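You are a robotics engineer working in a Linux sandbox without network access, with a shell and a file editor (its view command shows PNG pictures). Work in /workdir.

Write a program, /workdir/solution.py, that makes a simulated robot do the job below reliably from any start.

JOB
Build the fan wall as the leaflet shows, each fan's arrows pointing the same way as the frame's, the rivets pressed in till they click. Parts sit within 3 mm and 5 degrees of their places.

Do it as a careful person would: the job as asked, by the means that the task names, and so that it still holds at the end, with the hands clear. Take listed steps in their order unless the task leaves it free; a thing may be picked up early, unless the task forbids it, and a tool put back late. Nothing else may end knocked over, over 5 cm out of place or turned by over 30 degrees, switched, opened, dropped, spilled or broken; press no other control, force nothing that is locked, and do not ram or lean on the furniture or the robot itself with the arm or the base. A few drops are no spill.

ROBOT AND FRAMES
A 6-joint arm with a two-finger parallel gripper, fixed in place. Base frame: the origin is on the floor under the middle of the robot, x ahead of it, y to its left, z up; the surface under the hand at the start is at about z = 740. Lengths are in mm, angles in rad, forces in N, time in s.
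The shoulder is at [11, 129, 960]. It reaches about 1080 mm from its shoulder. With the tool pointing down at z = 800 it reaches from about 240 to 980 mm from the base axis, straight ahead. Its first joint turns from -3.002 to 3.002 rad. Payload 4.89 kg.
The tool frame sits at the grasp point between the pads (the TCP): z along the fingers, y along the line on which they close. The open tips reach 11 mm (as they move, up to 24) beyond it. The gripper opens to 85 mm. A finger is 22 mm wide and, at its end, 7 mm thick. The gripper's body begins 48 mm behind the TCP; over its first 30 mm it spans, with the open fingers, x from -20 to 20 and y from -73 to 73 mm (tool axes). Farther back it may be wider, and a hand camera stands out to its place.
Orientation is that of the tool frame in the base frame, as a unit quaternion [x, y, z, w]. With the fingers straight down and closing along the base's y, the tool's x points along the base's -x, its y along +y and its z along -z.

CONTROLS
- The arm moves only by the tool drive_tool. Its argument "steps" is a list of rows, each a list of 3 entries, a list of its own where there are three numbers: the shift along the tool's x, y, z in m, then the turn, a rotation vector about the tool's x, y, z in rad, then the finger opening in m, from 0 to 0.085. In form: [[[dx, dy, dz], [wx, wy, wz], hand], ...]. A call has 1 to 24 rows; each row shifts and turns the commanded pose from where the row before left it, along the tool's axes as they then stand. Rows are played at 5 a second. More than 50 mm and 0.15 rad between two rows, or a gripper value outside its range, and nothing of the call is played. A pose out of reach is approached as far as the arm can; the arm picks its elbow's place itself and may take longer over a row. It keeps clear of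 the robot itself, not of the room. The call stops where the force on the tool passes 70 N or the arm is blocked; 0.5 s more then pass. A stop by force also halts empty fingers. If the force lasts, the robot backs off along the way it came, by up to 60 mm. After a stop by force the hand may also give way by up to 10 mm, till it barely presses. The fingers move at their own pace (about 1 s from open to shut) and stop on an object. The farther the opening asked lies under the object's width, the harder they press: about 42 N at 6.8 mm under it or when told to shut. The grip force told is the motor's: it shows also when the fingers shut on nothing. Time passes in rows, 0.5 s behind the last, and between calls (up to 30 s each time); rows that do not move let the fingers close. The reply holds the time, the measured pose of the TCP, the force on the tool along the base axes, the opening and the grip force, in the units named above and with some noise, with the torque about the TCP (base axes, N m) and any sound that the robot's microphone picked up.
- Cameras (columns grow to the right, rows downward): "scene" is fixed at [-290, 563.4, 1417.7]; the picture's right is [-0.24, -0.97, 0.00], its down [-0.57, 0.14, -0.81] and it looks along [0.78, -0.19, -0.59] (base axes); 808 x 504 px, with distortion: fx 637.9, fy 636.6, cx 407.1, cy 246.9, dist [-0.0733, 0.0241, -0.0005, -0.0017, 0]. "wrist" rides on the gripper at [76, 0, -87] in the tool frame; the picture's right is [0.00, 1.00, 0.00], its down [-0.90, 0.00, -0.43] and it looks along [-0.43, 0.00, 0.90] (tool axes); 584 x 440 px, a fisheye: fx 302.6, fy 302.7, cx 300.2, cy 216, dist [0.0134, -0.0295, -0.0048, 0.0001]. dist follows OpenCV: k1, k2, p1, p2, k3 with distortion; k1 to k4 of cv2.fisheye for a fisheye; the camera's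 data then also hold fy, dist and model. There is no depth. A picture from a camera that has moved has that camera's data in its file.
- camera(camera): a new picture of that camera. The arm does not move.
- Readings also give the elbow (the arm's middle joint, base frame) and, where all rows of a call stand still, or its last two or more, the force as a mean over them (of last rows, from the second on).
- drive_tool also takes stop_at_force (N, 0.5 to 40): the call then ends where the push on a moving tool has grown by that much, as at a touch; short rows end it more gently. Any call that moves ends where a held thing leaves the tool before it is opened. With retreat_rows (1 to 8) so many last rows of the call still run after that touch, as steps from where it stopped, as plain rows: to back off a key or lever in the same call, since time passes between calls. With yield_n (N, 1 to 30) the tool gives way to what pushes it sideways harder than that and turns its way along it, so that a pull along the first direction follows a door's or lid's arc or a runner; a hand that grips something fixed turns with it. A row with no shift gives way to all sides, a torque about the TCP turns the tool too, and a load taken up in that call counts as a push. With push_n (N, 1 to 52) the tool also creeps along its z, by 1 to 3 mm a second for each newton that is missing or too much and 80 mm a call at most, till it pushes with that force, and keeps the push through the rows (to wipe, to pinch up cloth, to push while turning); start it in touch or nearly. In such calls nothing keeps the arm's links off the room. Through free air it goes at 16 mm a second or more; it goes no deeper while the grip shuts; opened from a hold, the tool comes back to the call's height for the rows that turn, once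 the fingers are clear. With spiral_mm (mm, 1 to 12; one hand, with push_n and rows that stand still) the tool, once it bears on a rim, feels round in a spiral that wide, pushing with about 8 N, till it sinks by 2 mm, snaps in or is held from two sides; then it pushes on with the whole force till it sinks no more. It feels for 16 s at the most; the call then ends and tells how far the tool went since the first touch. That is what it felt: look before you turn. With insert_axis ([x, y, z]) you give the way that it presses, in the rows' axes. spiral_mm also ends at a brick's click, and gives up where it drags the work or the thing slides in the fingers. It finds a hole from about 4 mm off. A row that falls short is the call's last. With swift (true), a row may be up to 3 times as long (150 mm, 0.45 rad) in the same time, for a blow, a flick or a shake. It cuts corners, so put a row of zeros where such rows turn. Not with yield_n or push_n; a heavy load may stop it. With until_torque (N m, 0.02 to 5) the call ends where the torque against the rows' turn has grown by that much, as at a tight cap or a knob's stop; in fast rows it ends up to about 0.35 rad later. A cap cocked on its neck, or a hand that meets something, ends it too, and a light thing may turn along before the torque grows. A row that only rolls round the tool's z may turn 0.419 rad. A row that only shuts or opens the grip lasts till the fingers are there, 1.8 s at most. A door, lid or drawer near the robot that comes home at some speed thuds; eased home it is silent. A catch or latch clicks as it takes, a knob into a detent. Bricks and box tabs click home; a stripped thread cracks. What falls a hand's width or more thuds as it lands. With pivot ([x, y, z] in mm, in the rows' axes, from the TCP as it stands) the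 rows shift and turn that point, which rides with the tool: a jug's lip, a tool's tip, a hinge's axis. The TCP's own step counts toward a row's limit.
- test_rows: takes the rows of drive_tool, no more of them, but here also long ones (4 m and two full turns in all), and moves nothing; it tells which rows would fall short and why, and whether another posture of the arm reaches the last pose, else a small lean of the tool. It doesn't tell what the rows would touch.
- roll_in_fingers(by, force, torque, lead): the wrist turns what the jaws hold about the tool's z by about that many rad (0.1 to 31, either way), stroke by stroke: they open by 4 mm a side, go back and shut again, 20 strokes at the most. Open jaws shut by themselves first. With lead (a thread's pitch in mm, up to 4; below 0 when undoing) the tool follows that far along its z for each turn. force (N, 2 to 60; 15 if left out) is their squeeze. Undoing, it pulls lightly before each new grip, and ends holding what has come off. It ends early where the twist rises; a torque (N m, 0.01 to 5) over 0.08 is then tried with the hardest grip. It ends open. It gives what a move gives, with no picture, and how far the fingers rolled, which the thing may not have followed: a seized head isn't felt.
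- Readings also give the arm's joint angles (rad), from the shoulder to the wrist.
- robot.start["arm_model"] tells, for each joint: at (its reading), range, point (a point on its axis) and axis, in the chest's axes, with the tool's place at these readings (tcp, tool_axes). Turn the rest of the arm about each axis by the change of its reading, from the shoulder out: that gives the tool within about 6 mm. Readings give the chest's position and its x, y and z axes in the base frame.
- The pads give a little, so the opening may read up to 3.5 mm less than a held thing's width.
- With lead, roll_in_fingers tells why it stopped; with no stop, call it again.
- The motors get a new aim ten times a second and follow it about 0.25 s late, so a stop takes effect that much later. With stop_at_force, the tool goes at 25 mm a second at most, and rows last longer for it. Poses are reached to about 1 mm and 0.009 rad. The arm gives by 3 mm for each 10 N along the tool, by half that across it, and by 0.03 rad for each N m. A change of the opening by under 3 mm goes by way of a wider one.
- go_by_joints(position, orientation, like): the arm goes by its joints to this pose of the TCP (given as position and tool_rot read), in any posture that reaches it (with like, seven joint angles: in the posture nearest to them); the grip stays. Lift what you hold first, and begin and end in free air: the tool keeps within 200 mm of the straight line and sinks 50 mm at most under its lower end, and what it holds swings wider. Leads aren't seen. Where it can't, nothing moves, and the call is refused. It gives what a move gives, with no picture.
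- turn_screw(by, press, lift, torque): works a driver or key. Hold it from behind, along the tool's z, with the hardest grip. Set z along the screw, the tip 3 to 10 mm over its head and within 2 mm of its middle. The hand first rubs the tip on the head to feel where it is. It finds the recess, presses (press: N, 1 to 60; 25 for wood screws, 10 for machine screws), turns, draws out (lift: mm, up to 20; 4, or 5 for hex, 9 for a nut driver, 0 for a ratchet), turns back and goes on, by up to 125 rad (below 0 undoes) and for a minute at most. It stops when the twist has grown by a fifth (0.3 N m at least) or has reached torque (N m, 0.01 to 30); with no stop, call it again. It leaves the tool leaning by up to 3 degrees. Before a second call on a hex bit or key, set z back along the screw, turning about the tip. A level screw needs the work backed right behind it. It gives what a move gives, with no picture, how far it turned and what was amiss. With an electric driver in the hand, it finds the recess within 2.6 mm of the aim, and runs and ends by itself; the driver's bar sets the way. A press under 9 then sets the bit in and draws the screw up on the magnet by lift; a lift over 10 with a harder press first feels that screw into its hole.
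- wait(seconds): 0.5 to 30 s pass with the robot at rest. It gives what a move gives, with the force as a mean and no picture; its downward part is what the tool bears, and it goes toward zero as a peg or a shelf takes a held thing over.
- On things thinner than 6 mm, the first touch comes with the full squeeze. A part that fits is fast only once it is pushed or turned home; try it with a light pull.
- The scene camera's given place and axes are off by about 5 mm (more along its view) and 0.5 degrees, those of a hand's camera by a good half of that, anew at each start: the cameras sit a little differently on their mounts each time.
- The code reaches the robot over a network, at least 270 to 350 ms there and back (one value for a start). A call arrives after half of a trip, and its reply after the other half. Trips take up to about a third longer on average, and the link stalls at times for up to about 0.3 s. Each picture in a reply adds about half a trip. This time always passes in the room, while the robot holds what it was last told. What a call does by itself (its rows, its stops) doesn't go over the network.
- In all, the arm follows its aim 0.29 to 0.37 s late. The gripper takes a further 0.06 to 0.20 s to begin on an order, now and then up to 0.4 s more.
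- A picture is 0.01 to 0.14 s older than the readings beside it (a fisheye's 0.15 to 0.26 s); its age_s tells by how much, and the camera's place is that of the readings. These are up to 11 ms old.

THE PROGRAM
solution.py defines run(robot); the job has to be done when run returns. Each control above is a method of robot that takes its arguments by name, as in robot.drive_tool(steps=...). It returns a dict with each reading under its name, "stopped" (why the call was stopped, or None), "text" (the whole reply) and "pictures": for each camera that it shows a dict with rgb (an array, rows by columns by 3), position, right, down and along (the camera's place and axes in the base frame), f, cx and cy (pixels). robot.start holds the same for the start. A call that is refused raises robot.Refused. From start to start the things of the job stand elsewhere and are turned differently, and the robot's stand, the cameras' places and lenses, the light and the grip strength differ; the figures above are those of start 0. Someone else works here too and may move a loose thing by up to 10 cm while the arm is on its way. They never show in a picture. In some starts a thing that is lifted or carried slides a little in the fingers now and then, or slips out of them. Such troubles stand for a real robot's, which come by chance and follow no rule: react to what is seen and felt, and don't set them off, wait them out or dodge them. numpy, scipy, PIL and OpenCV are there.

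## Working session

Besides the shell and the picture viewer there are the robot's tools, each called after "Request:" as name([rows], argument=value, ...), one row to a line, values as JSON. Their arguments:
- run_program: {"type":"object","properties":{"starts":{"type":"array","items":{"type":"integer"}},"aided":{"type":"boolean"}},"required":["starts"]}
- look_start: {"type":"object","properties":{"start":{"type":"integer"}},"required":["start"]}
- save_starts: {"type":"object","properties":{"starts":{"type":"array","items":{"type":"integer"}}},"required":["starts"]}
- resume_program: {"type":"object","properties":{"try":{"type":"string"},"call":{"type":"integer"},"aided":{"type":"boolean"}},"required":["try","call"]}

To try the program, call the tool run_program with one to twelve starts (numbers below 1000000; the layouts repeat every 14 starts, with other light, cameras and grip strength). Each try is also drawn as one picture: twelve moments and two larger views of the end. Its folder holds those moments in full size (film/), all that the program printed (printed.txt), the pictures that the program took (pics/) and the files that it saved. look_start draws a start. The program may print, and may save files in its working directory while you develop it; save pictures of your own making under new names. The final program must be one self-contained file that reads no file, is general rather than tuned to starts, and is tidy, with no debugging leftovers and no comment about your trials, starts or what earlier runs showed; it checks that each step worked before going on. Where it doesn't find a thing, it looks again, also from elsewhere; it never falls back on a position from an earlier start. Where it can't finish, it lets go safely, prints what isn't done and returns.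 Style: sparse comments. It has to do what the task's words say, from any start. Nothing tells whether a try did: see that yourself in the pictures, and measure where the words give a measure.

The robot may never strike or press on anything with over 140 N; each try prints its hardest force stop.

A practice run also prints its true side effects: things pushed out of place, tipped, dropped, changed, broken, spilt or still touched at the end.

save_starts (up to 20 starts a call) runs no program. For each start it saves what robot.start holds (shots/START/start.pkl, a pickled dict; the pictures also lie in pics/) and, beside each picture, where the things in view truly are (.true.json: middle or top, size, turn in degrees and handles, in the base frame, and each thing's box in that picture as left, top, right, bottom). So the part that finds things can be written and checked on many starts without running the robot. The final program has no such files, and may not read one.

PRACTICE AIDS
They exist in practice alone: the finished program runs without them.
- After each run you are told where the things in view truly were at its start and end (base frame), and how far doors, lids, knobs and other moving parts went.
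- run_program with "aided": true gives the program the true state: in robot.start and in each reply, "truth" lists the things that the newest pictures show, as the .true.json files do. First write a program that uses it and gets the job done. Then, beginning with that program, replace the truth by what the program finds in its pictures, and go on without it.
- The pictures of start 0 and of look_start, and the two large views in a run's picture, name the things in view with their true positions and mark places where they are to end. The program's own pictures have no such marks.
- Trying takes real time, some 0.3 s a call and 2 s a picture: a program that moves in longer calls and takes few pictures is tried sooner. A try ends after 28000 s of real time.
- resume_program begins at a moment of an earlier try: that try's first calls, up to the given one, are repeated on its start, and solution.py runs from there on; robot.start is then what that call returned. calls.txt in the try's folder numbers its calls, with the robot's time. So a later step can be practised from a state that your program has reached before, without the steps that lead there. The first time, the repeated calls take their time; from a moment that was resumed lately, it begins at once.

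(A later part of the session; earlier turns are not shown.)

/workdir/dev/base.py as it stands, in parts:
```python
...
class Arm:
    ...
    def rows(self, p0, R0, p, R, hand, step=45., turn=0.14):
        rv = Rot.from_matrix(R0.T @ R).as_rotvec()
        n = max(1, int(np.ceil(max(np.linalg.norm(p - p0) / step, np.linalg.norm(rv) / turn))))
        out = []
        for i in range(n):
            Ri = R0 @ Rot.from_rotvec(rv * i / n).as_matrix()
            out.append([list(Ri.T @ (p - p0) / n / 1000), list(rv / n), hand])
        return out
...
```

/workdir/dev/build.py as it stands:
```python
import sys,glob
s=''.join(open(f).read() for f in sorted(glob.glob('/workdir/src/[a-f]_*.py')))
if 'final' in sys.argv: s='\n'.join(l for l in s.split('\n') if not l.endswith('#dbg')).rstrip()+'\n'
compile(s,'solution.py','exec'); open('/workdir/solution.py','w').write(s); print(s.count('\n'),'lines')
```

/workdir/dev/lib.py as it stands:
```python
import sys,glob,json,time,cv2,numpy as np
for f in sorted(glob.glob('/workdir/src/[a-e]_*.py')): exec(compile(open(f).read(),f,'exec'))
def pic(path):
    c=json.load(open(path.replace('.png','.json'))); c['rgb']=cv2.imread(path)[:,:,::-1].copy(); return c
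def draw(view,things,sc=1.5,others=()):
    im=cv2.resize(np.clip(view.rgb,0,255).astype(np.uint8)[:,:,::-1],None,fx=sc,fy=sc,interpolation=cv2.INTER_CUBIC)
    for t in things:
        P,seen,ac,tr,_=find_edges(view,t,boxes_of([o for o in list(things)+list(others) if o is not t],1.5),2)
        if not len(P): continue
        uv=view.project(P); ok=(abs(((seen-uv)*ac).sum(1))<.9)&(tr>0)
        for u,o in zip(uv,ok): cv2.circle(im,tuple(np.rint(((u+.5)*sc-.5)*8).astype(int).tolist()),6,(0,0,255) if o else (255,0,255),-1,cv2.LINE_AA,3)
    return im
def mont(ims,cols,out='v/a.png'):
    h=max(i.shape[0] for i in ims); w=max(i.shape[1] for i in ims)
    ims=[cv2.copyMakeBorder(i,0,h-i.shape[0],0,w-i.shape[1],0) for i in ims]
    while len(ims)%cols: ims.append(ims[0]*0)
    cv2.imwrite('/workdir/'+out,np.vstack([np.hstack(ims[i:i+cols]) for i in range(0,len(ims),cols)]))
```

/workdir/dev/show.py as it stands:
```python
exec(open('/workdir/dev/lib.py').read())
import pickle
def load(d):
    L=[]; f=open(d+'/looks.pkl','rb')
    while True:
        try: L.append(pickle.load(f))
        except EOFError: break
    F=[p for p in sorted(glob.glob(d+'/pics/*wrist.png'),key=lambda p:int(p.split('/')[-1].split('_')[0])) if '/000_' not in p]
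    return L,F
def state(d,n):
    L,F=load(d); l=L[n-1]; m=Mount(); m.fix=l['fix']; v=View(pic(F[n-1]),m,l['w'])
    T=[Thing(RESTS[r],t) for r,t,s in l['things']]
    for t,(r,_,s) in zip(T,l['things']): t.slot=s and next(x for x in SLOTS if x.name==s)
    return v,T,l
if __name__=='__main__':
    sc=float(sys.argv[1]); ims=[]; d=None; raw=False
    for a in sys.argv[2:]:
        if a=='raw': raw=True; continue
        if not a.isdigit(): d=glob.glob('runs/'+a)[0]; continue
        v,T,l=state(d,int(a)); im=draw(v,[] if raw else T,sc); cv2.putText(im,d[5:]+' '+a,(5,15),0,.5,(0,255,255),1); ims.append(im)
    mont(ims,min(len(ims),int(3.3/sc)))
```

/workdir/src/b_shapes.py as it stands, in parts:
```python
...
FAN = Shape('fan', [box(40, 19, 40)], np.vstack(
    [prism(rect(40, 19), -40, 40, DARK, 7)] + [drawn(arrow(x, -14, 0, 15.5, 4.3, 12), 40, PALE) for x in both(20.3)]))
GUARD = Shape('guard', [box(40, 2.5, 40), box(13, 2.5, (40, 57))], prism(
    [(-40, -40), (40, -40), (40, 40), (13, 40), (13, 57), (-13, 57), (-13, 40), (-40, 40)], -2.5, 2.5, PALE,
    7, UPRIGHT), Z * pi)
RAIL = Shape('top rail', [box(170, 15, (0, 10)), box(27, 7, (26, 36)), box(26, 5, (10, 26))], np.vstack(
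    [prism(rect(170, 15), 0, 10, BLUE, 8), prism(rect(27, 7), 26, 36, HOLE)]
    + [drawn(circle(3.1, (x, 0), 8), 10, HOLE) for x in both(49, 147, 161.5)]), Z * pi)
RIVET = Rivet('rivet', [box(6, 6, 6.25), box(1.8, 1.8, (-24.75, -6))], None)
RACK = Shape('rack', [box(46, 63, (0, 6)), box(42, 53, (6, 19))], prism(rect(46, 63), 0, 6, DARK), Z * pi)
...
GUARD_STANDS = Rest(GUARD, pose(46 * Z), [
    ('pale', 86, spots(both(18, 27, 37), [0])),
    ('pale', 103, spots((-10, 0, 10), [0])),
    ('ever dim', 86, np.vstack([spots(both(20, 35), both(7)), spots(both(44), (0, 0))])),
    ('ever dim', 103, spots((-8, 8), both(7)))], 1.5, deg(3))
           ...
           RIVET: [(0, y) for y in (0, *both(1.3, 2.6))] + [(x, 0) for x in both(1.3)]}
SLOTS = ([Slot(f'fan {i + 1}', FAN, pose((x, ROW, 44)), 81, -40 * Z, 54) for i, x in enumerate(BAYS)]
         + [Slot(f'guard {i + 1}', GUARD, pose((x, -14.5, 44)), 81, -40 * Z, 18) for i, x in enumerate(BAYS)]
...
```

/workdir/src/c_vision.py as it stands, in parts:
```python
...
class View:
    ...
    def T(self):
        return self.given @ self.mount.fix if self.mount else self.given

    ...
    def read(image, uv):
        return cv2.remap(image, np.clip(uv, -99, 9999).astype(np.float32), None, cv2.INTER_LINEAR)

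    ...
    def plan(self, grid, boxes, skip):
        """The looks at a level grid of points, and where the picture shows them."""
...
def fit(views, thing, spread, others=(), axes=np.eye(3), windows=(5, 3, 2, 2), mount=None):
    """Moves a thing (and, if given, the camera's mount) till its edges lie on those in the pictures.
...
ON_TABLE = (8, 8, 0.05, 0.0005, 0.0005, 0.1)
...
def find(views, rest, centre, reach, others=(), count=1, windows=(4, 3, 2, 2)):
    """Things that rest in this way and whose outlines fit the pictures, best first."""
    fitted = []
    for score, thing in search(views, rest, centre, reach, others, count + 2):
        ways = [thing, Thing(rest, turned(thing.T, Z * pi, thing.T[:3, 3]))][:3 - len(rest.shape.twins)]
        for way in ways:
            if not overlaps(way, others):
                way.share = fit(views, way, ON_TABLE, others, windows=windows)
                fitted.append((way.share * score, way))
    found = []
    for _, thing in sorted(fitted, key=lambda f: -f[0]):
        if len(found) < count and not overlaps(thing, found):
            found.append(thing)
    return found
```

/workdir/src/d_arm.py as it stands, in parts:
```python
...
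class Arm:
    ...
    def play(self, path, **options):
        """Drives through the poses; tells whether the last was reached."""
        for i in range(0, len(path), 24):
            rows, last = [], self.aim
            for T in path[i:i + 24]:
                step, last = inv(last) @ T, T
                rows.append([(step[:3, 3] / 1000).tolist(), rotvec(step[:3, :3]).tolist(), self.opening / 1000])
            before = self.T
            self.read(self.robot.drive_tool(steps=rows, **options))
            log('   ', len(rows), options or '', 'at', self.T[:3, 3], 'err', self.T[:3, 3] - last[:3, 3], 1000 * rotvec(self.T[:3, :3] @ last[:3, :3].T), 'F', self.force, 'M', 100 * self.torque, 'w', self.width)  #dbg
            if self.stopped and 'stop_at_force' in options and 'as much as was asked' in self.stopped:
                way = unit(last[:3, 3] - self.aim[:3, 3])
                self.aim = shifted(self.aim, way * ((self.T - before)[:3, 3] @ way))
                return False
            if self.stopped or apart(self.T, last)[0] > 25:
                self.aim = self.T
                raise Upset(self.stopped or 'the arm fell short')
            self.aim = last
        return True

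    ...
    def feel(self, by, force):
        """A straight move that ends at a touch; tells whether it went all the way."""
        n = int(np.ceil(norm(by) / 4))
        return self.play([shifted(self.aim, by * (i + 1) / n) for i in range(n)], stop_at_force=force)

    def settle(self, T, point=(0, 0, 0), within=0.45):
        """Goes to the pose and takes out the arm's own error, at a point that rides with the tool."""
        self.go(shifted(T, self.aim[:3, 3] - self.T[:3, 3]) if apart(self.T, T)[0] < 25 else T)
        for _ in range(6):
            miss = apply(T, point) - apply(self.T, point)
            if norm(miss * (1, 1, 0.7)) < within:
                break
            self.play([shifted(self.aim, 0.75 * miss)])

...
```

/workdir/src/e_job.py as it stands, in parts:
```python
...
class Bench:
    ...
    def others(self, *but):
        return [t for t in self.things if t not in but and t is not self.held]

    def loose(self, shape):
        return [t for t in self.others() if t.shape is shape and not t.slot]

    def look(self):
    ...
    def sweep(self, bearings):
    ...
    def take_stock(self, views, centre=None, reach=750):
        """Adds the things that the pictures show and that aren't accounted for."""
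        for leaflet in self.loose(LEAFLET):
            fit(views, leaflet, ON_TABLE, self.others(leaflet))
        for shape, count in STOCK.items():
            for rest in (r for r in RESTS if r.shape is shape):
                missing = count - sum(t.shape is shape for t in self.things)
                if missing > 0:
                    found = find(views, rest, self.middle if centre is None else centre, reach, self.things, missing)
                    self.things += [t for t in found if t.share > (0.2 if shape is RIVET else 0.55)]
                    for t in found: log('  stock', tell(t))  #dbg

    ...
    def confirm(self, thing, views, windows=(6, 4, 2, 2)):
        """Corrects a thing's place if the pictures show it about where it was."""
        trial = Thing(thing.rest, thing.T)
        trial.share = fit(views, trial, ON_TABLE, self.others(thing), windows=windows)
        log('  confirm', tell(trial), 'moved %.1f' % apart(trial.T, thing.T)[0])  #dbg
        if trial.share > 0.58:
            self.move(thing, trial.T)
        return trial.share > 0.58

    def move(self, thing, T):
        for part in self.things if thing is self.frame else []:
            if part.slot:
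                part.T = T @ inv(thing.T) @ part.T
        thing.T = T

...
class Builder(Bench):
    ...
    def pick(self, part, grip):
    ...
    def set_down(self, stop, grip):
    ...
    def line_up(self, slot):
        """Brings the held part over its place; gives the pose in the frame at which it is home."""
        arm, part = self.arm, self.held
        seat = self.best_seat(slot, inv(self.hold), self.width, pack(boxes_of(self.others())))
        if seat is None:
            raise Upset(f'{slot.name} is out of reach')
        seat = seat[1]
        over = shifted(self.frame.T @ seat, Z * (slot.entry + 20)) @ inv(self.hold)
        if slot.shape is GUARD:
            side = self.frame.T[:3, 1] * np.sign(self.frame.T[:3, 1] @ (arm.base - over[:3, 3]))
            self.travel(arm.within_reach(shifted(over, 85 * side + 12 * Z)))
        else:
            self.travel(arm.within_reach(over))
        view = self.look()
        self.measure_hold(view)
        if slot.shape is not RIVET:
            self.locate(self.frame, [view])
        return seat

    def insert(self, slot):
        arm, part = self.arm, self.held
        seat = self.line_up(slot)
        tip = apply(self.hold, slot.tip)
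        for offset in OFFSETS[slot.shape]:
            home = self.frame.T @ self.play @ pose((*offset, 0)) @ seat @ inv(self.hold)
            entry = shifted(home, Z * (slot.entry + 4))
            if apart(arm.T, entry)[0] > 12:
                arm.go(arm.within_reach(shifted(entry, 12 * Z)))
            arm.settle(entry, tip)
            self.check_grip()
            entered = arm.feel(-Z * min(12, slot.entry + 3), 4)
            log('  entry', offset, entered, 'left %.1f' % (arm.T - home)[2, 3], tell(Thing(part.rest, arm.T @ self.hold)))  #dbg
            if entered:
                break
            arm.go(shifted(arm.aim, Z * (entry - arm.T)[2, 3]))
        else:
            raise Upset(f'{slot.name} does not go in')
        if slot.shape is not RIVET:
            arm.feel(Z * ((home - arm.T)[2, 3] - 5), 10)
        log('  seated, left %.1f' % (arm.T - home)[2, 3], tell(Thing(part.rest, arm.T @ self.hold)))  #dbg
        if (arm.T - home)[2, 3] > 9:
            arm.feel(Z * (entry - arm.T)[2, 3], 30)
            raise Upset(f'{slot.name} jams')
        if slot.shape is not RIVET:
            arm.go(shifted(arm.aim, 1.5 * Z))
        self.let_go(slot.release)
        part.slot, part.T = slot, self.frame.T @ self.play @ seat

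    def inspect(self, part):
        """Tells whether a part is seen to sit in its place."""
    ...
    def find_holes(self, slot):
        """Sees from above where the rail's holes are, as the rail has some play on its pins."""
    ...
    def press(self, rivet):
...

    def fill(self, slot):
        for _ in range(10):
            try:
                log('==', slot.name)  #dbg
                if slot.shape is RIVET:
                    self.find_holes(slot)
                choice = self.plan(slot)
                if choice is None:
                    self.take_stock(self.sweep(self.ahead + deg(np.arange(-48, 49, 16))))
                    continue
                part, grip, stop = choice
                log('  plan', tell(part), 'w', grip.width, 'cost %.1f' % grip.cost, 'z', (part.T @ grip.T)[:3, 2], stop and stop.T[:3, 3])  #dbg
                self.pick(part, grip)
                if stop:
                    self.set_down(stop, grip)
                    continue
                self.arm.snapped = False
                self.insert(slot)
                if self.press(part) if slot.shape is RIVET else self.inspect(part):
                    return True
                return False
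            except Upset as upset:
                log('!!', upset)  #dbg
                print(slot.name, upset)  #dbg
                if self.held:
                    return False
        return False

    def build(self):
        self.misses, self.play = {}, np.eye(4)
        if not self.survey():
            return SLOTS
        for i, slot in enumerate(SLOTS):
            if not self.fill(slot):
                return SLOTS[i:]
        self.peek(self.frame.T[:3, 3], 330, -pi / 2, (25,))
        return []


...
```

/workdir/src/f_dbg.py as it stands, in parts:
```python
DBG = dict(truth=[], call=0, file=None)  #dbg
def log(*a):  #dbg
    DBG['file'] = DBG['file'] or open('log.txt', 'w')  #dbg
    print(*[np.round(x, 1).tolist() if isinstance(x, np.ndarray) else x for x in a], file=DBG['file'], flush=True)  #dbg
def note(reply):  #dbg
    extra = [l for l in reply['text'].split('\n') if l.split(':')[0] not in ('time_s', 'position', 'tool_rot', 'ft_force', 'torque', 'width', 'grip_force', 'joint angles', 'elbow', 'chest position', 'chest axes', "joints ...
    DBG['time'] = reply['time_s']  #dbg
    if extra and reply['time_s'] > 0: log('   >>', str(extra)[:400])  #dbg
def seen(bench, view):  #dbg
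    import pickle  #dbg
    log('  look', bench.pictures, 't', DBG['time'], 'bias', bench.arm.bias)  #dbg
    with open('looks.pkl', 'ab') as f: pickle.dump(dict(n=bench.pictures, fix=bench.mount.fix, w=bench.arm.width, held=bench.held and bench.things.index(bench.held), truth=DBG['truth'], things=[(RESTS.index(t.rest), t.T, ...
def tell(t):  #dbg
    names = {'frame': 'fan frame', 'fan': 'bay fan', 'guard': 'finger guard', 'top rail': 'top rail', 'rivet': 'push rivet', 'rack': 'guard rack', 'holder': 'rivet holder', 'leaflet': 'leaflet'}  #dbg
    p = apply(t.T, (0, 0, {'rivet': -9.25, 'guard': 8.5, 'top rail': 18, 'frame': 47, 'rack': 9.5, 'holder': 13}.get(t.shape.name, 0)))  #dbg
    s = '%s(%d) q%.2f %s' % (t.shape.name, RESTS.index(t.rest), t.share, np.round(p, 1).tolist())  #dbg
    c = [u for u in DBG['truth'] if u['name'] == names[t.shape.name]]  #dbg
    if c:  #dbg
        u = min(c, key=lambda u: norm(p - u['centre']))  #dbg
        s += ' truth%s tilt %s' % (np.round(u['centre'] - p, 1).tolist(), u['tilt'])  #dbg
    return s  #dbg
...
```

View /workdir/v/a.png

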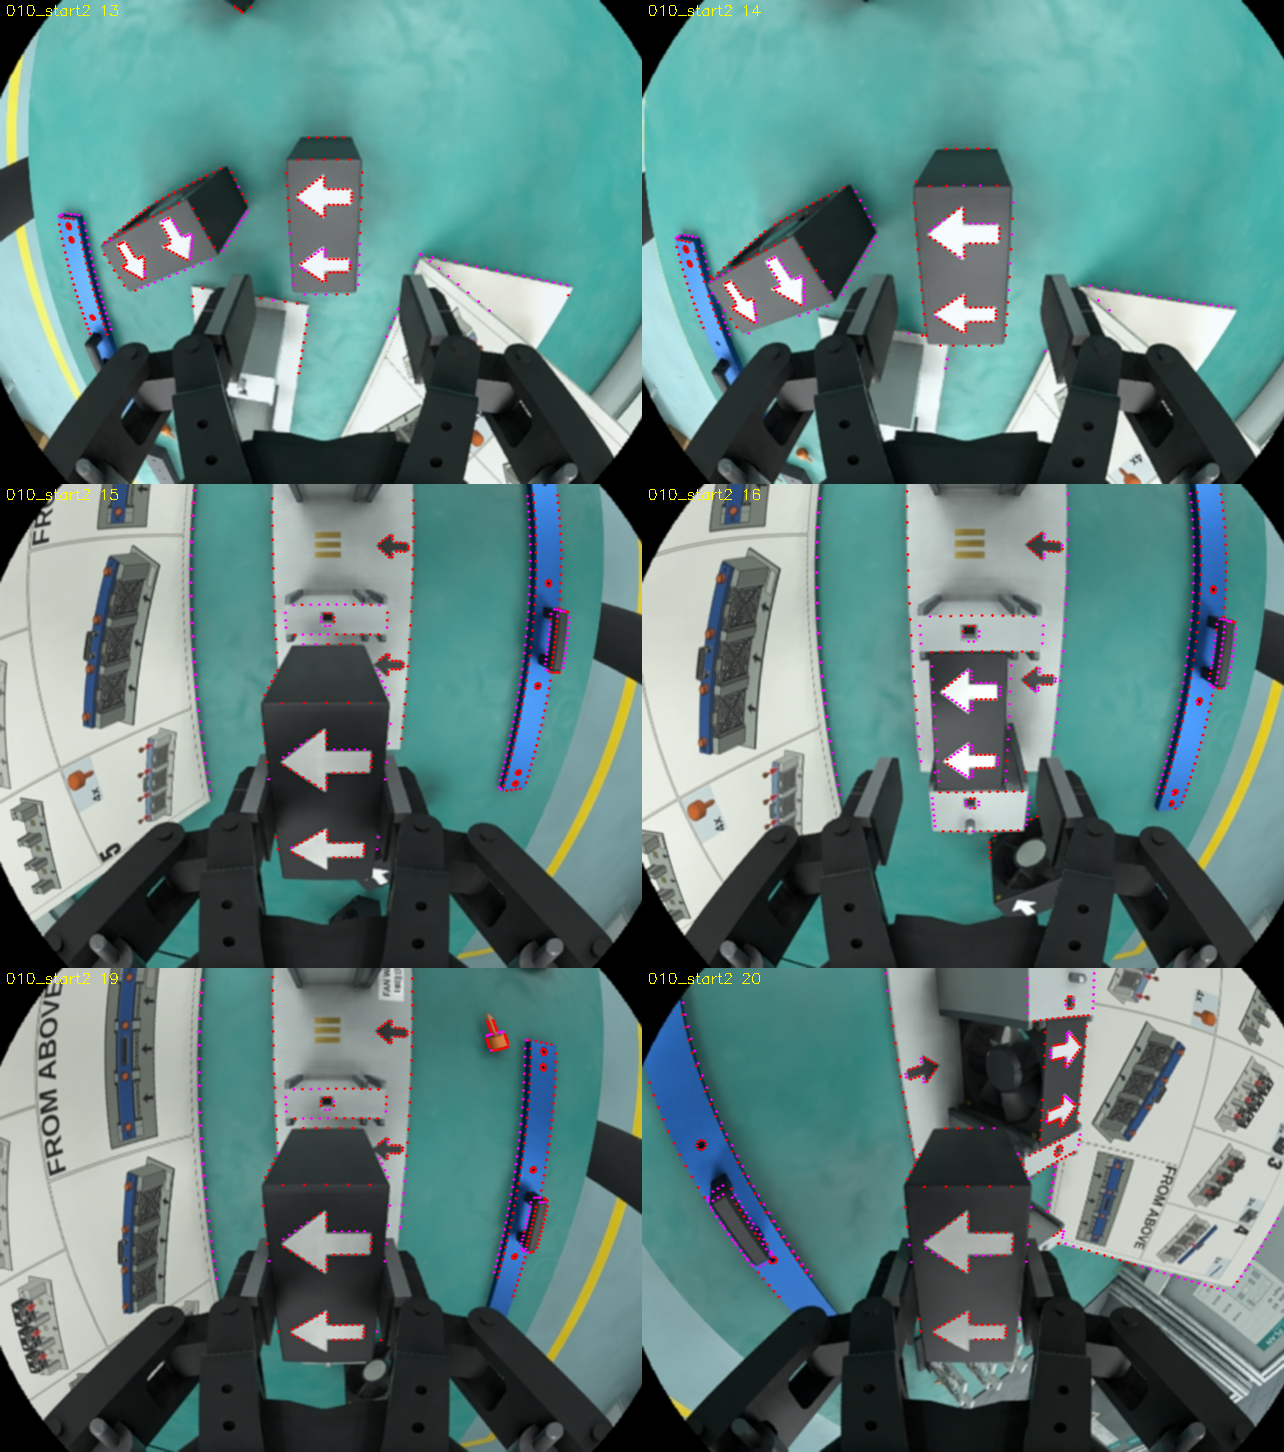

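```bash
cd /workdir; python - <<'E'
s=open('src/d_arm.py').read()
s=s.replace('''    def settle(self, T, point=(0, 0, 0), within=0.45):''','''    def sink(self, height, force):
        """Lowers the tool to this height, past touches that give way; tells whether it got there."""
        for _ in range(6):
            before = self.T[2, 3]
            if before < height + 0.5 or self.feel(Z * (height - before), force):
                return True
            if before - self.T[2, 3] < 0.8:
                break
        return False

    def settle(self, T, point=(0, 0, 0), within=0.55):''')
s=s.replace('''        for _ in range(6):
            miss''','''        for gain in (0.8, 0.6, 0.5, 0.4, 0.4):
            miss''').replace("0.75 * miss","gain * miss").replace("(1, 1, 0.7)","(1, 1, 0.6)")
s=s.replace("            log('   ', len(rows)","            if len(rows) > 1 or norm(rows[0][0]) > 0: log('   ', len(rows)")
open('src/d_arm.py','w').write(s)
s=open('src/f_dbg.py').read()
s=s.replace("'time_s', 'position',","'time_s', 'mean force', 'position',")
s=s.replace("'bias', bench.arm.bias)","'w', bench.arm.width); DBG['bias'] = bench.arm.bias")
s=s.replace("np.round(u['centre'] - p, 1)","np.round(u['centre'] - p + DBG['bias'], 1)")
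open('src/f_dbg.py','w').write(s)
s=open('src/c_vision.py').read()
s=s.replace("count + 2)","count + 3)")
open('src/c_vision.py','w').write(s)
s=open('src/e_job.py').read()
s=s.replace('''    def loose(self, shape):''','''    def hiding(self, thing):
        return [t for t in self.things if t is not thing]

    def loose(self, shape):''')
s=s.replace('''trial.share = fit(views, trial, ON_TABLE, self.others(thing), windows=windows)''','''trial.share = fit(views, trial, ON_TABLE, self.hiding(thing), windows=windows)''')
s=s.replace('''        if trial.share > 0.58:
            self.move(thing, trial.T)
        return trial.share > 0.58
''','''        there = trial.share > (0.48 if thing is self.frame else 0.56)
        if there:
            self.move(thing, trial.T)
        return there
''')
s=s.replace('''                if missing > 0:
                    found = find(views, rest, self.middle if centre is None else centre, reach, self.things, missing)
''','''                area = self.middle if centre is None else centre, reach
                if rest is GUARD_STANDS and self.loose(RACK):
                    area = self.loose(RACK)[0].T[:3, 3], 70
                if missing > 0:
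                    found = find(views, rest, *area, self.things, missing)
''')
s=s.replace('''            entered = arm.feel(-Z * min(12, slot.entry + 3), 4)
''','''            entered = arm.sink(home[2, 3] + max(0, slot.entry - 8), ENTRY_FORCE[slot.shape])
''')
s=s.replace('''        if slot.shape is not RIVET:
            arm.feel(Z * ((home - arm.T)[2, 3] - 5), 10)
''','''        arm.sink(home[2, 3] - (0 if slot.shape is RIVET else 5), 10)
''')
a=s.index("    def fill(self, slot):"); b=s.index("    def build(self):")
s=s[:a]+'''    def fetch(self, slot):
        """Gets a part into the hand in a grip that suits its place, or a step nearer to that."""
        if slot.shape is RIVET:
            self.find_holes(slot)
        choice = self.plan(slot)
        if choice is None:
            self.take_stock(self.sweep(self.ahead + deg(np.arange(-48, 49, 16))))
            return
        part, grip, stop = choice
        log('  plan', tell(part), 'w', round(grip.width), 'cost %.1f' % grip.cost, 'z', (part.T @ grip.T)[:3, 2], stop and stop.T[:3, 3])  #dbg
        self.pick(part, grip)
        if stop:
            self.set_down(stop, grip)

    def fill(self, slot):
        for _ in range(10):
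            try:
                log('==', slot.name)  #dbg
                if not self.held:
                    self.fetch(slot)
                if self.held:
                    part, self.arm.snapped = self.held, False
                    self.insert(slot)
                    return self.press(part) if slot.shape is RIVET else self.inspect(part)
            except Upset as upset:
                log('!!', upset)  #dbg
                print(slot.name, upset)  #dbg
                if self.held and 'moved' not in str(upset):
                    self.look()
                    return False
        return False

'''+s[b:]
open('src/e_job.py','w').write(s)
s=open('src/b_shapes.py').read()
s=s.replace("SLOTS = (","ENTRY_FORCE = {FAN: 7, GUARD: 5, RAIL: 7, RIVET: 4}\nSLOTS = (")
open('src/b_shapes.py','w').write(s)
E
python dev/build.py
```

```text
1268 lines
```

Request:
run_program(starts=[2,0], aided=true)

```text
start 2: the program ran to its end; ended at 257 s after 128 calls; force stops 0; side effects: none; picture: runs/011_start2/film.png
truly, at the start (base frame, mm): fan frame middle [579.0, 482.0, 787.0], turned -43.0 degrees; bay fan middle [233.0, 778.0, 780.0], turned 106.0 degrees; finger guard middle [701.0, 235.0, 794.0], turned -53.0 degrees; bay fan middle [358.0, 623.0, 780.0], turned -102.0 degrees; finger guard middle [737.0, 262.0, 794.0], turned -53.0 degrees; bay fan middle [407.0, 717.0, 780.0], turned 146.0 degrees; finger guard middle [773.0, 290.0, 794.0], turned -53.0 degrees; top rail middle [407.0, 390.0, 758.0], turned -41.0 degrees; push rivet middle [628.0, 110.0, 748.0], turned -100.0 degrees; push rivet middle [851.0, 317.0, 748.0], turned -81.0 degrees; push rivet middle [571.0, 316.0, 748.0], turned -109.0 degrees; push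 rivet middle [791.0, 151.0, 748.0], turned 92.0 degrees
truly, at the end (base frame, mm): fan frame middle [579.0, 482.0, 787.0], turned -43.0 degrees; bay fan middle [587.0, 491.0, 784.0], turned -43.0 degrees; finger guard middle [701.0, 235.0, 794.0], turned -53.0 degrees; bay fan middle [301.0, 628.0, 759.0], turned -108.0 degrees; finger guard middle [737.0, 262.0, 794.0], turned -53.0 degrees; bay fan middle [516.0, 558.0, 784.0], turned -43.0 degrees; finger guard middle [773.0, 290.0, 794.0], turned -53.0 degrees; top rail middle [407.0, 390.0, 758.0], turned -41.0 degrees; push rivet middle [628.0, 110.0, 748.0], turned -100.0 degrees; push rivet middle [851.0, 317.0, 748.0], turned -81.0 degrees; push rivet middle [571.0, 316.0, 748.0], turned -109.0 degrees; push rivet middle [791.0, 151.0, 748.0], turned 92.0 degrees; leaflet middle [712.0, 662.0, 873.0], turned -47.0 degrees
fan 3 stopped in row 8: the held thing left the tool; the commanded pose is now the measured one
Not done: fan 3, guard 1, guard 2, guard 3, the top rail, rivet 1, rivet 2, rivet 3, rivet 4

start 0: the program ran to its end; ended at 651 s after 341 calls; force stops 0; side effects: none; picture: runs/011_start0/film.png
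truly, at the start (base frame, mm): fan frame middle [498.0, 481.0, 787.0], turned -42.0 degrees; bay fan middle [258.0, 613.0, 780.0], turned -109.0 degrees; finger guard middle [750.0, 186.0, 794.0], turned -21.0 degrees; bay fan middle [470.0, 725.0, 780.0], turned 57.0 degrees; finger guard middle [766.0, 228.0, 794.0], turned -21.0 degrees; bay fan middle [531.0, 622.0, 780.0], turned -30.0 degrees; finger guard middle [782.0, 270.0, 794.0], turned -21.0 degrees; top rail middle [389.0, 399.0, 758.0], turned -50.0 degrees; push rivet middle [549.0, 247.0, 748.0], turned -109.0 degrees; push rivet middle [569.0, 174.0, 748.0], turned -168.0 degrees; push rivet middle [717.0, 411.0, 748.0], turned 71.0 degrees; push rivet middle [893.0, 369.0, 748.0], turned 105.0 degrees; rivet holder middle [661.0, 166.0, 753.0], turned -45.0 degrees; guard rack middle [766.0, 228.0, 749.0], turned -21.0 degrees
truly, at the end (base frame, mm): fan frame middle [498.0, 481.0, 787.0], turned -42.0 degrees; bay fan middle [433.0, 554.0, 784.0], turned -42.0 degrees; finger guard middle [750.0, 186.0, 794.0], turned -21.0 degrees; bay fan middle [580.0, 425.0, 784.0], turned -41.0 degrees; finger guard middle [766.0, 228.0, 794.0], turned -21.0 degrees; bay fan middle [506.0, 489.0, 784.0], turned -42.0 degrees; finger guard middle [782.0, 270.0, 794.0], turned -21.0 degrees; top rail middle [389.0, 399.0, 758.0], turned -50.0 degrees; push rivet middle [549.0, 247.0, 748.0], turned -109.0 degrees; push rivet middle [569.0, 174.0, 748.0], turned -168.0 degrees; push rivet middle [717.0, 411.0, 748.0], turned 71.0 degrees; push rivet middle [893.0, 369.0, 748.0], turned 105.0 degrees
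guard 1 the arm fell short
Not done: guard 1, guard 2, guard 3, the top rail, rivet 1, rivet 2, rivet 3, rivet 4
```

```bash
cd /workdir; tail -14 runs/011_start2/log.txt | cut -c1-200; echo; grep -E 'entry|seated|inspect|stock guard|confirm frame' runs/011_start[20]/log.txt -h | cut -c1-150;  sed -n '/== guard 1/,$p' runs/011_start0/log.txt | cut -c1-170 | tail -40; python dev/show.py 1.1 011_start2 23 011_start0 27 28 29 30
```

```text
    7 {'stop_at_force': 7} at [357.5, 624.9, 821.4] err [-1.2, 1.1, -1.0] [-5.0, 3.4, 1.0] F [-0.4, 0.3, 0.3] M [-1.0, -3.0, 2.0] w 58.3
    2  at [358.7, 625.4, 820.6] err [-0.4, 1.5, -0.8] [-5.0, 3.4, 1.0] F [-0.5, 0.1, -0.2] M [4.0, 4.0, 2.0] w 58.3
    1  at [358.7, 625.4, 820.6] err [0.3, 1.9, -0.6] [-5.0, 3.4, 1.0] F [-0.1, -0.2, 0.8] M [-3.0, 0.0, 0.0] w 58.3
    1  at [357.6, 625.2, 819.6] err [-0.3, 2.0, -1.5] [-5.0, 3.4, 1.0] F [-0.2, -0.7, 0.4] M [-2.0, 3.0, 2.0] w 58.3
    1  at [357.7, 625.1, 819.6] err [-0.3, 2.0, -1.9] [-5.0, 3.4, 1.0] F [-0.4, -0.1, 0.0] M [-1.0, 1.0, 1.0] w 58.3
    1  at [357.7, 625.1, 819.8] err [-0.3, 2.0, -1.7] [-5.0, 3.4, 1.0] F [-0.2, 0.6, 0.1] M [2.0, -1.0, -2.0] w 38.1
    1  at [357.7, 625.1, 819.8] err [-0.3, 2.0, -1.7] [-5.0, 3.4, 1.0] F [0.3, -0.2, 0.3] M [-2.0, 0.0, -1.0] w 38.1
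    5 {'stop_at_force': 25} at [357.7, 625.1, 840.3] err [-0.3, 2.0, -1.2] [-5.0, 3.4, 1.0] F [0.7, 0.1, -1.2] M [-1.0, 0.0, 0.0] w 38.1
  travel 0 short 0.0 to [658.0, 424.7, 925.2]
   >> ['stopped in row 8: the held thing left the tool; the commanded pose is now the measured one']
    16  at [422.5, 582.3, 948.1] err [-235.5, 157.6, 22.9] [4.3, 3.3, -817.3] F [2.9, -1.7, 0.2] M [12.0, 30.0, 1.0] w 0.0
!! stopped in row 8: the held thing left the tool; the commanded pose is now the measured one
    1  at [419.7, 584.1, 948.3] err [-2.8, 1.8, 0.2] [1.4, 1.4, 0.0] F [0.4, -0.2, -0.4] M [1.0, -1.0, 1.0] w 0.0
  look 23 t 256.1 w 0.0

  confirm frame(0) q0.85 [499.0, 481.7, 786.9] truth[-0.1, -0.1, 0.1] tilt 0 moved 0.2
  entry (0, 0) True left 72.9 fan(3) q0.00 [433.5, 555.7, 856.8] truth[1.3, 0.8, 28.2] tilt 0
  seated, left -0.4 fan(3) q0.00 [433.2, 556.0, 783.5] truth[1.7, 0.6, 101.5] tilt 0
  inspect fan(3) q0.89 [433.1, 555.5, 782.5] truth[0.7, -0.9, 1.6] tilt 0 off [-0.3, -0.6, -1.4] 0.008
  confirm frame(0) q0.81 [498.7, 481.4, 786.9] truth[0.2, 0.2, 0.1] tilt 0 moved 0.4
  entry (0, 0) True left 73.1 fan(3) q0.00 [506.7, 490.4, 857.1] truth[1.1, 1.2, 28.0] tilt 0
  seated, left -0.7 fan(3) q0.00 [506.3, 490.3, 783.3] truth[-72.5, 64.2, 0.8] tilt 0
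  inspect fan(3) q0.89 [506.3, 489.9, 782.8] truth[0.6, -0.3, 1.2] tilt 0 off [0.0, -0.6, -1.1] 0.003
  confirm frame(0) q0.88 [498.8, 481.4, 786.9] truth[0.1, 0.2, 0.1] tilt 0 moved 0.1
  entry (0, 0) True left 73.1 fan(3) q0.00 [580.5, 425.1, 857.1] truth[-0.6, 3.5, 25.9] tilt 0
  seated, left -0.7 fan(3) q0.00 [581.0, 424.6, 783.3] truth[-74.2, 64.9, 0.7] tilt 0
  inspect fan(3) q0.90 [580.9, 424.5, 783.4] truth[-0.0, 1.1, 0.7] tilt 0 off [1.2, -0.2, -0.6] 0.006
  confirm frame(0) q0.81 [578.5, 483.3, 787.4] truth[0.3, -0.1, -0.5] tilt 0 moved 0.3
  entry (0, 0) True left 73.4 fan(3) q0.00 [515.3, 559.3, 857.9] truth[0.5, 0.9, 28.1] tilt 0
  seated, left -0.5 fan(3) q0.00 [515.1, 559.9, 784.0] truth[0.7, 0.2, 102.0] tilt 0
  inspect fan(3) q0.90 [514.9, 559.6, 783.2] truth[0.9, -0.5, 0.8] tilt 0 off [-0.6, 0.0, -1.2] 0.004
  confirm frame(0) q0.81 [578.6, 483.2, 787.4] truth[0.2, -0.1, -0.4] tilt 0 moved 0.1
  entry (0, 0) True left 73.4 fan(3) q0.00 [587.1, 492.2, 857.9] truth[0.7, 0.9, 27.1] tilt 0
  seated, left -0.4 fan(3) q0.00 [586.6, 492.3, 784.1] truth[-70.8, 66.8, -0.1] tilt 0
  inspect fan(3) q0.90 [586.9, 492.1, 783.8] truth[-0.1, -0.0, 0.2] tilt 0 off [-0.1, 0.2, -0.7] 0.006
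    6  at [520.8, 576.7, 1143.1] err [-3.8, 5.8, -1.1] [0.6, -3.0, 27.8] F [-0.3, 0.7, 0.4] M [-1.0, 1.0, -1.0] w 54.6
    1  at [520.9, 576.7, 1143.0] err [-3.7, 5.8, -1.2] [0.6, -3.0, 27.8] F [-0.1, 0.0, -0.5] M [0.0, -3.0, -1.0] w 54.6
  look 78 t 587.5 w 54.6
  travel 0 short 0.0 to [349.2, 676.9, 1144.2]
    6  at [343.1, 674.4, 1141.0] err [-6.1, -2.5, -3.2] [-1.6, -2.1, 21.6] F [0.2, 0.0, 0.1] M [2.0, -2.0, 1.0] w 54.6
  look 79 t 591.3 w 54.6
  travel 0 short 0.0 to [151.4, 730.4, 1144.2]
    6  at [142.9, 725.7, 1142.3] err [-8.5, -4.7, -2.0] [-1.9, -0.4, 27.2] F [0.1, 0.0, -0.1] M [2.0, -2.0, -1.0] w 54.6
  look 80 t 595.2 w 54.6
== guard 1
  travel 0 short 0.0 to [776.7, -167.4, 1144.2]
    24  at [723.7, -57.2, 1140.6] err [16.5, 10.4, -3.7] [1.8, 6.0, 24.1] F [-0.9, -0.9, -0.6] M [-1.0, 2.0, 1.0] w 54.6
    4  at [796.4, -155.7, 1140.3] err [19.7, 11.7, -4.0] [4.6, 1.2, 29.9] F [0.0, -0.6, 0.0] M [0.0, 0.0, 1.0] w 54.6
    1  at [796.5, -155.8, 1139.9] err [19.8, 11.6, -4.4] [4.8, 1.3, 31.4] F [0.0, 0.0, -0.4] M [-2.0, -1.0, 1.0] w 54.6
  look 81 t 612.1 w 54.6
  travel 0 short 0.0 to [795.1, 36.6, 1144.2]
    6  at [809.4, 47.8, 1140.1] err [14.3, 11.1, -4.2] [-2.6, 4.2, 31.4] F [-0.1, 0.7, 0.3] M [1.0, 3.0, 1.0] w 54.6
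  look 82 t 616.0 w 54.6
  travel 0 short 0.0 to [756.5, 237.9, 1144.2]
    6  at [764.0, 248.0, 1141.3] err [7.5, 10.1, -3.0] [-2.7, 0.5, 30.5] F [0.2, -0.5, 0.5] M [6.0, -3.0, -2.0] w 54.6
  look 83 t 620.0 w 54.6
  travel 0 short 0.0 to [663.9, 420.7, 1144.2]
    6  at [665.1, 428.9, 1139.7] err [1.2, 8.2, -4.6] [-3.3, -0.2, 31.7] F [0.4, -0.6, 0.2] M [1.0, 3.0, -1.0] w 54.6
    1  at [665.0, 429.2, 1139.6] err [1.1, 8.5, -4.7] [-2.4, 1.3, 29.0] F [0.2, -0.4, -0.5] M [-3.0, -2.0, -1.0] w 54.6
  look 84 t 623.8 w 54.6
  travel 0 short 0.0 to [524.6, 570.9, 1144.2]
    6  at [520.9, 575.9, 1140.7] err [-3.7, 4.9, -3.6] [-1.6, 4.1, 27.7] F [0.7, -0.5, -0.3] M [1.0, -1.0, -1.0] w 54.6
    1  at [521.0, 575.8, 1140.7] err [-3.6, 4.8, -3.6] [-1.6, 4.1, 27.7] F [0.0, 0.3, -0.1] M [-5.0, -2.0, 0.0] w 54.6
  look 85 t 627.7 w 54.6
  travel 0 short 0.0 to [349.2, 676.9, 1144.2]
    6  at [343.7, 675.7, 1140.1] err [-5.5, -1.2, -4.2] [-1.7, 6.4, 31.9] F [0.8, -0.1, 0.5] M [0.0, 5.0, 0.0] w 54.6
  look 86 t 631.6 w 54.6
  travel 0 short 0.0 to [151.4, 730.4, 1144.2]
    6  at [143.0, 722.9, 1141.8] err [-8.4, -7.6, -2.5] [-6.1, -2.4, 28.7] F [1.0, 0.9, 0.6] M [-1.0, 5.0, -3.0] w 54.6
  look 87 t 635.5 w 54.6
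== guard 1
  travel 0 short 0.0 to [776.7, -167.4, 1144.2]
    24  at [724.5, -57.2, 1139.0] err [17.3, 10.4, -5.3] [3.2, 8.0, 29.6] F [0.1, -0.5, 0.4] M [2.0, 2.0, -3.0] w 54.6
    4  at [798.3, -154.9, 1138.5] err [21.6, 12.5, -5.8] [-1.0, 4.8, 33.8] F [-1.0, 0.6, 0.2] M [4.0, -2.0, 0.0] w 54.6
!! the arm fell short
```

View /workdir/v/a.png

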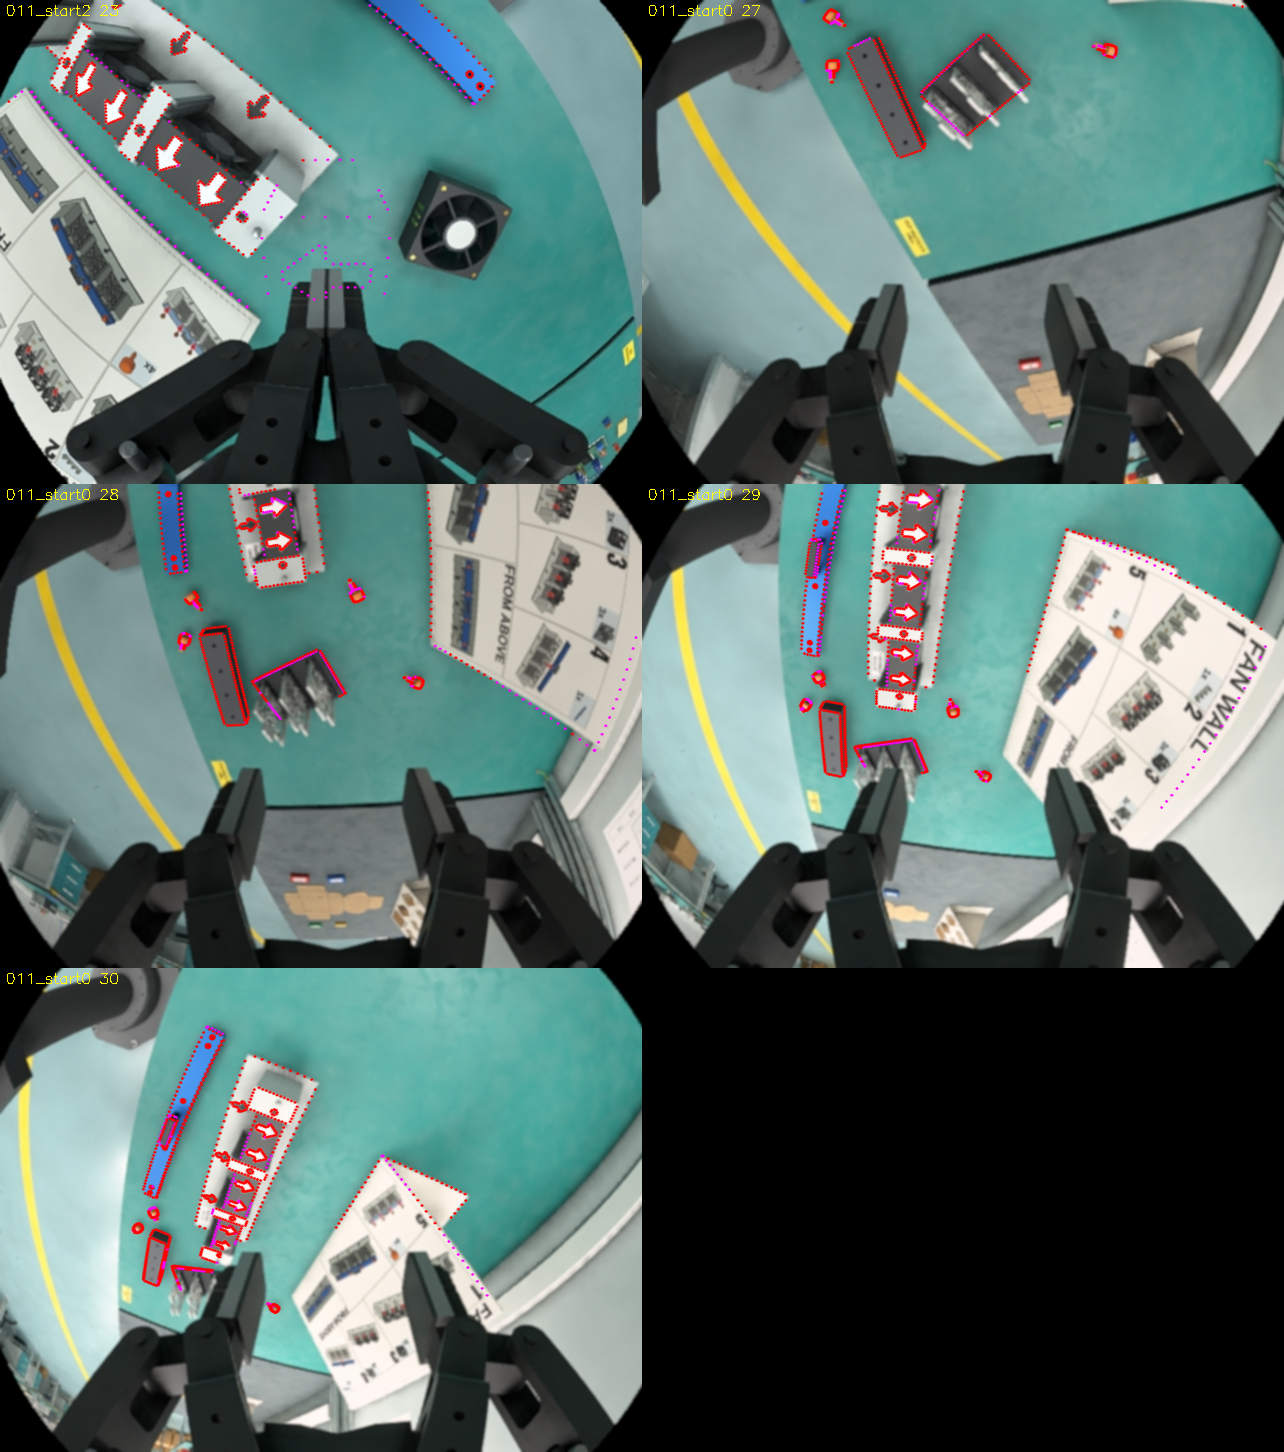

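```bash
cd /workdir; sed -n '3,5p' runs/011_start0/calls.txt | cut -c1-400; grep -E '^    [0-9]+ ' runs/011_start0/log.txt | awk '$1>3' | sed -E 's/ at \[[^]]*\]//; s/F .*//; s/.stop_at_force.: //' | awk 'NR%3==0' | cut -c1-80 | head -50 | paste - - 
```

```text
3 2.6 s camera
4 7.0 s drive_tool
5 8.2 s drive_tool
    6  err [0.2, 0.9, 0.3] [1.7, -2.2, 0.3] 	    6  err [0.2, 0.6, -0.1] [-0.7, -0.5, -0.5] 
    16  err [0.0, 1.2, -0.1] [0.6, -2.3, 4.0] 	    15  err [0.4, 1.6, -0.5] [-1.3, -2.7, -0.1] 
    5 {25} err [-0.2, 1.3, 1.0] [-0.8, 1.6, 4.6] 	    20 {10} err [0.3, 1.7, 5.4] [-0.7, -1.4, 2.3] 
    5 {25} err [0.8, 2.4, 1.3] [0.1, 0.5, 3.9] 	    20 {10} err [0.3, 2.2, 5.3] [-1.2, 0.1, -0.2] 
    5 {25} err [-0.3, 1.9, -0.1] [-0.7, 1.7, -3.4] 	    20 {10} err [0.8, 1.9, 4.5] [2.5, 0.5, 5.2] 
    6  err [1.4, 2.9, 0.2] [3.9, 0.8, -2.7] 	    6  err [0.5, -0.9, 2.4] [-2.4, -0.3, -2.8] 
    4  err [1.5, 2.8, 0.1] [0.3, 2.6, 5.5] 	    6  err [0.3, 3.4, 0.7] [-0.7, -3.3, -1.2] 
    6  err [-2.5, -1.0, 0.0] [1.3, -0.1, 1.4] 	    6  err [3.1, 4.5, 1.0] [2.3, 0.5, 9.0] 
    6  err [1.1, 0.6, 1.1] [0.3, 0.7, 5.1] 	    24  err [5.9, 4.9, -0.7] [0.6, 3.4, 14.4] 
    6  err [1.6, 5.0, -0.6] [-3.2, -0.9, 8.8] 	    6  err [-3.1, -0.0, 0.3] [-2.4, -4.0, 9.6] 
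    4  err [10.4, 8.0, -2.7] [4.6, -0.6, 15.9] 	    6  err [4.2, 3.7, -1.3] [-0.7, -0.3, 10.2] 
    6  err [-5.8, -2.8, -0.6] [1.0, 3.8, 19.5] 	    6  err [9.5, 7.9, -2.2] [-2.3, 2.4, 15.9] 
    6  err [-0.2, 2.7, -2.6] [2.7, 0.3, 17.6] 	    24  err [12.1, 7.7, -3.4] [3.5, 4.5, 22.8] 
    6  err [3.2, 7.2, -2.4] [-1.2, 1.0, 20.5] 	    6  err [-5.9, 0.1, -1.3] [-2.1, -3.8, 23.9] 
    4  err [15.0, 10.5, -6.5] [3.3, 1.9, 24.2] 	    6  err [2.1, 6.8, -4.2] [-1.8, 0.8, 22.7] 
    6  err [-8.5, -4.7, -2.0] [-1.9, -0.4, 27.2] 	    6  err [14.3, 11.1, -4.2] [-2.6, 4.2, 31.4] 
    6  err [-3.7, 4.9, -3.6] [-1.6, 4.1, 27.7] 	    24  err [17.3, 10.4, -5.3] [3.2, 8.0, 29.6] 
```

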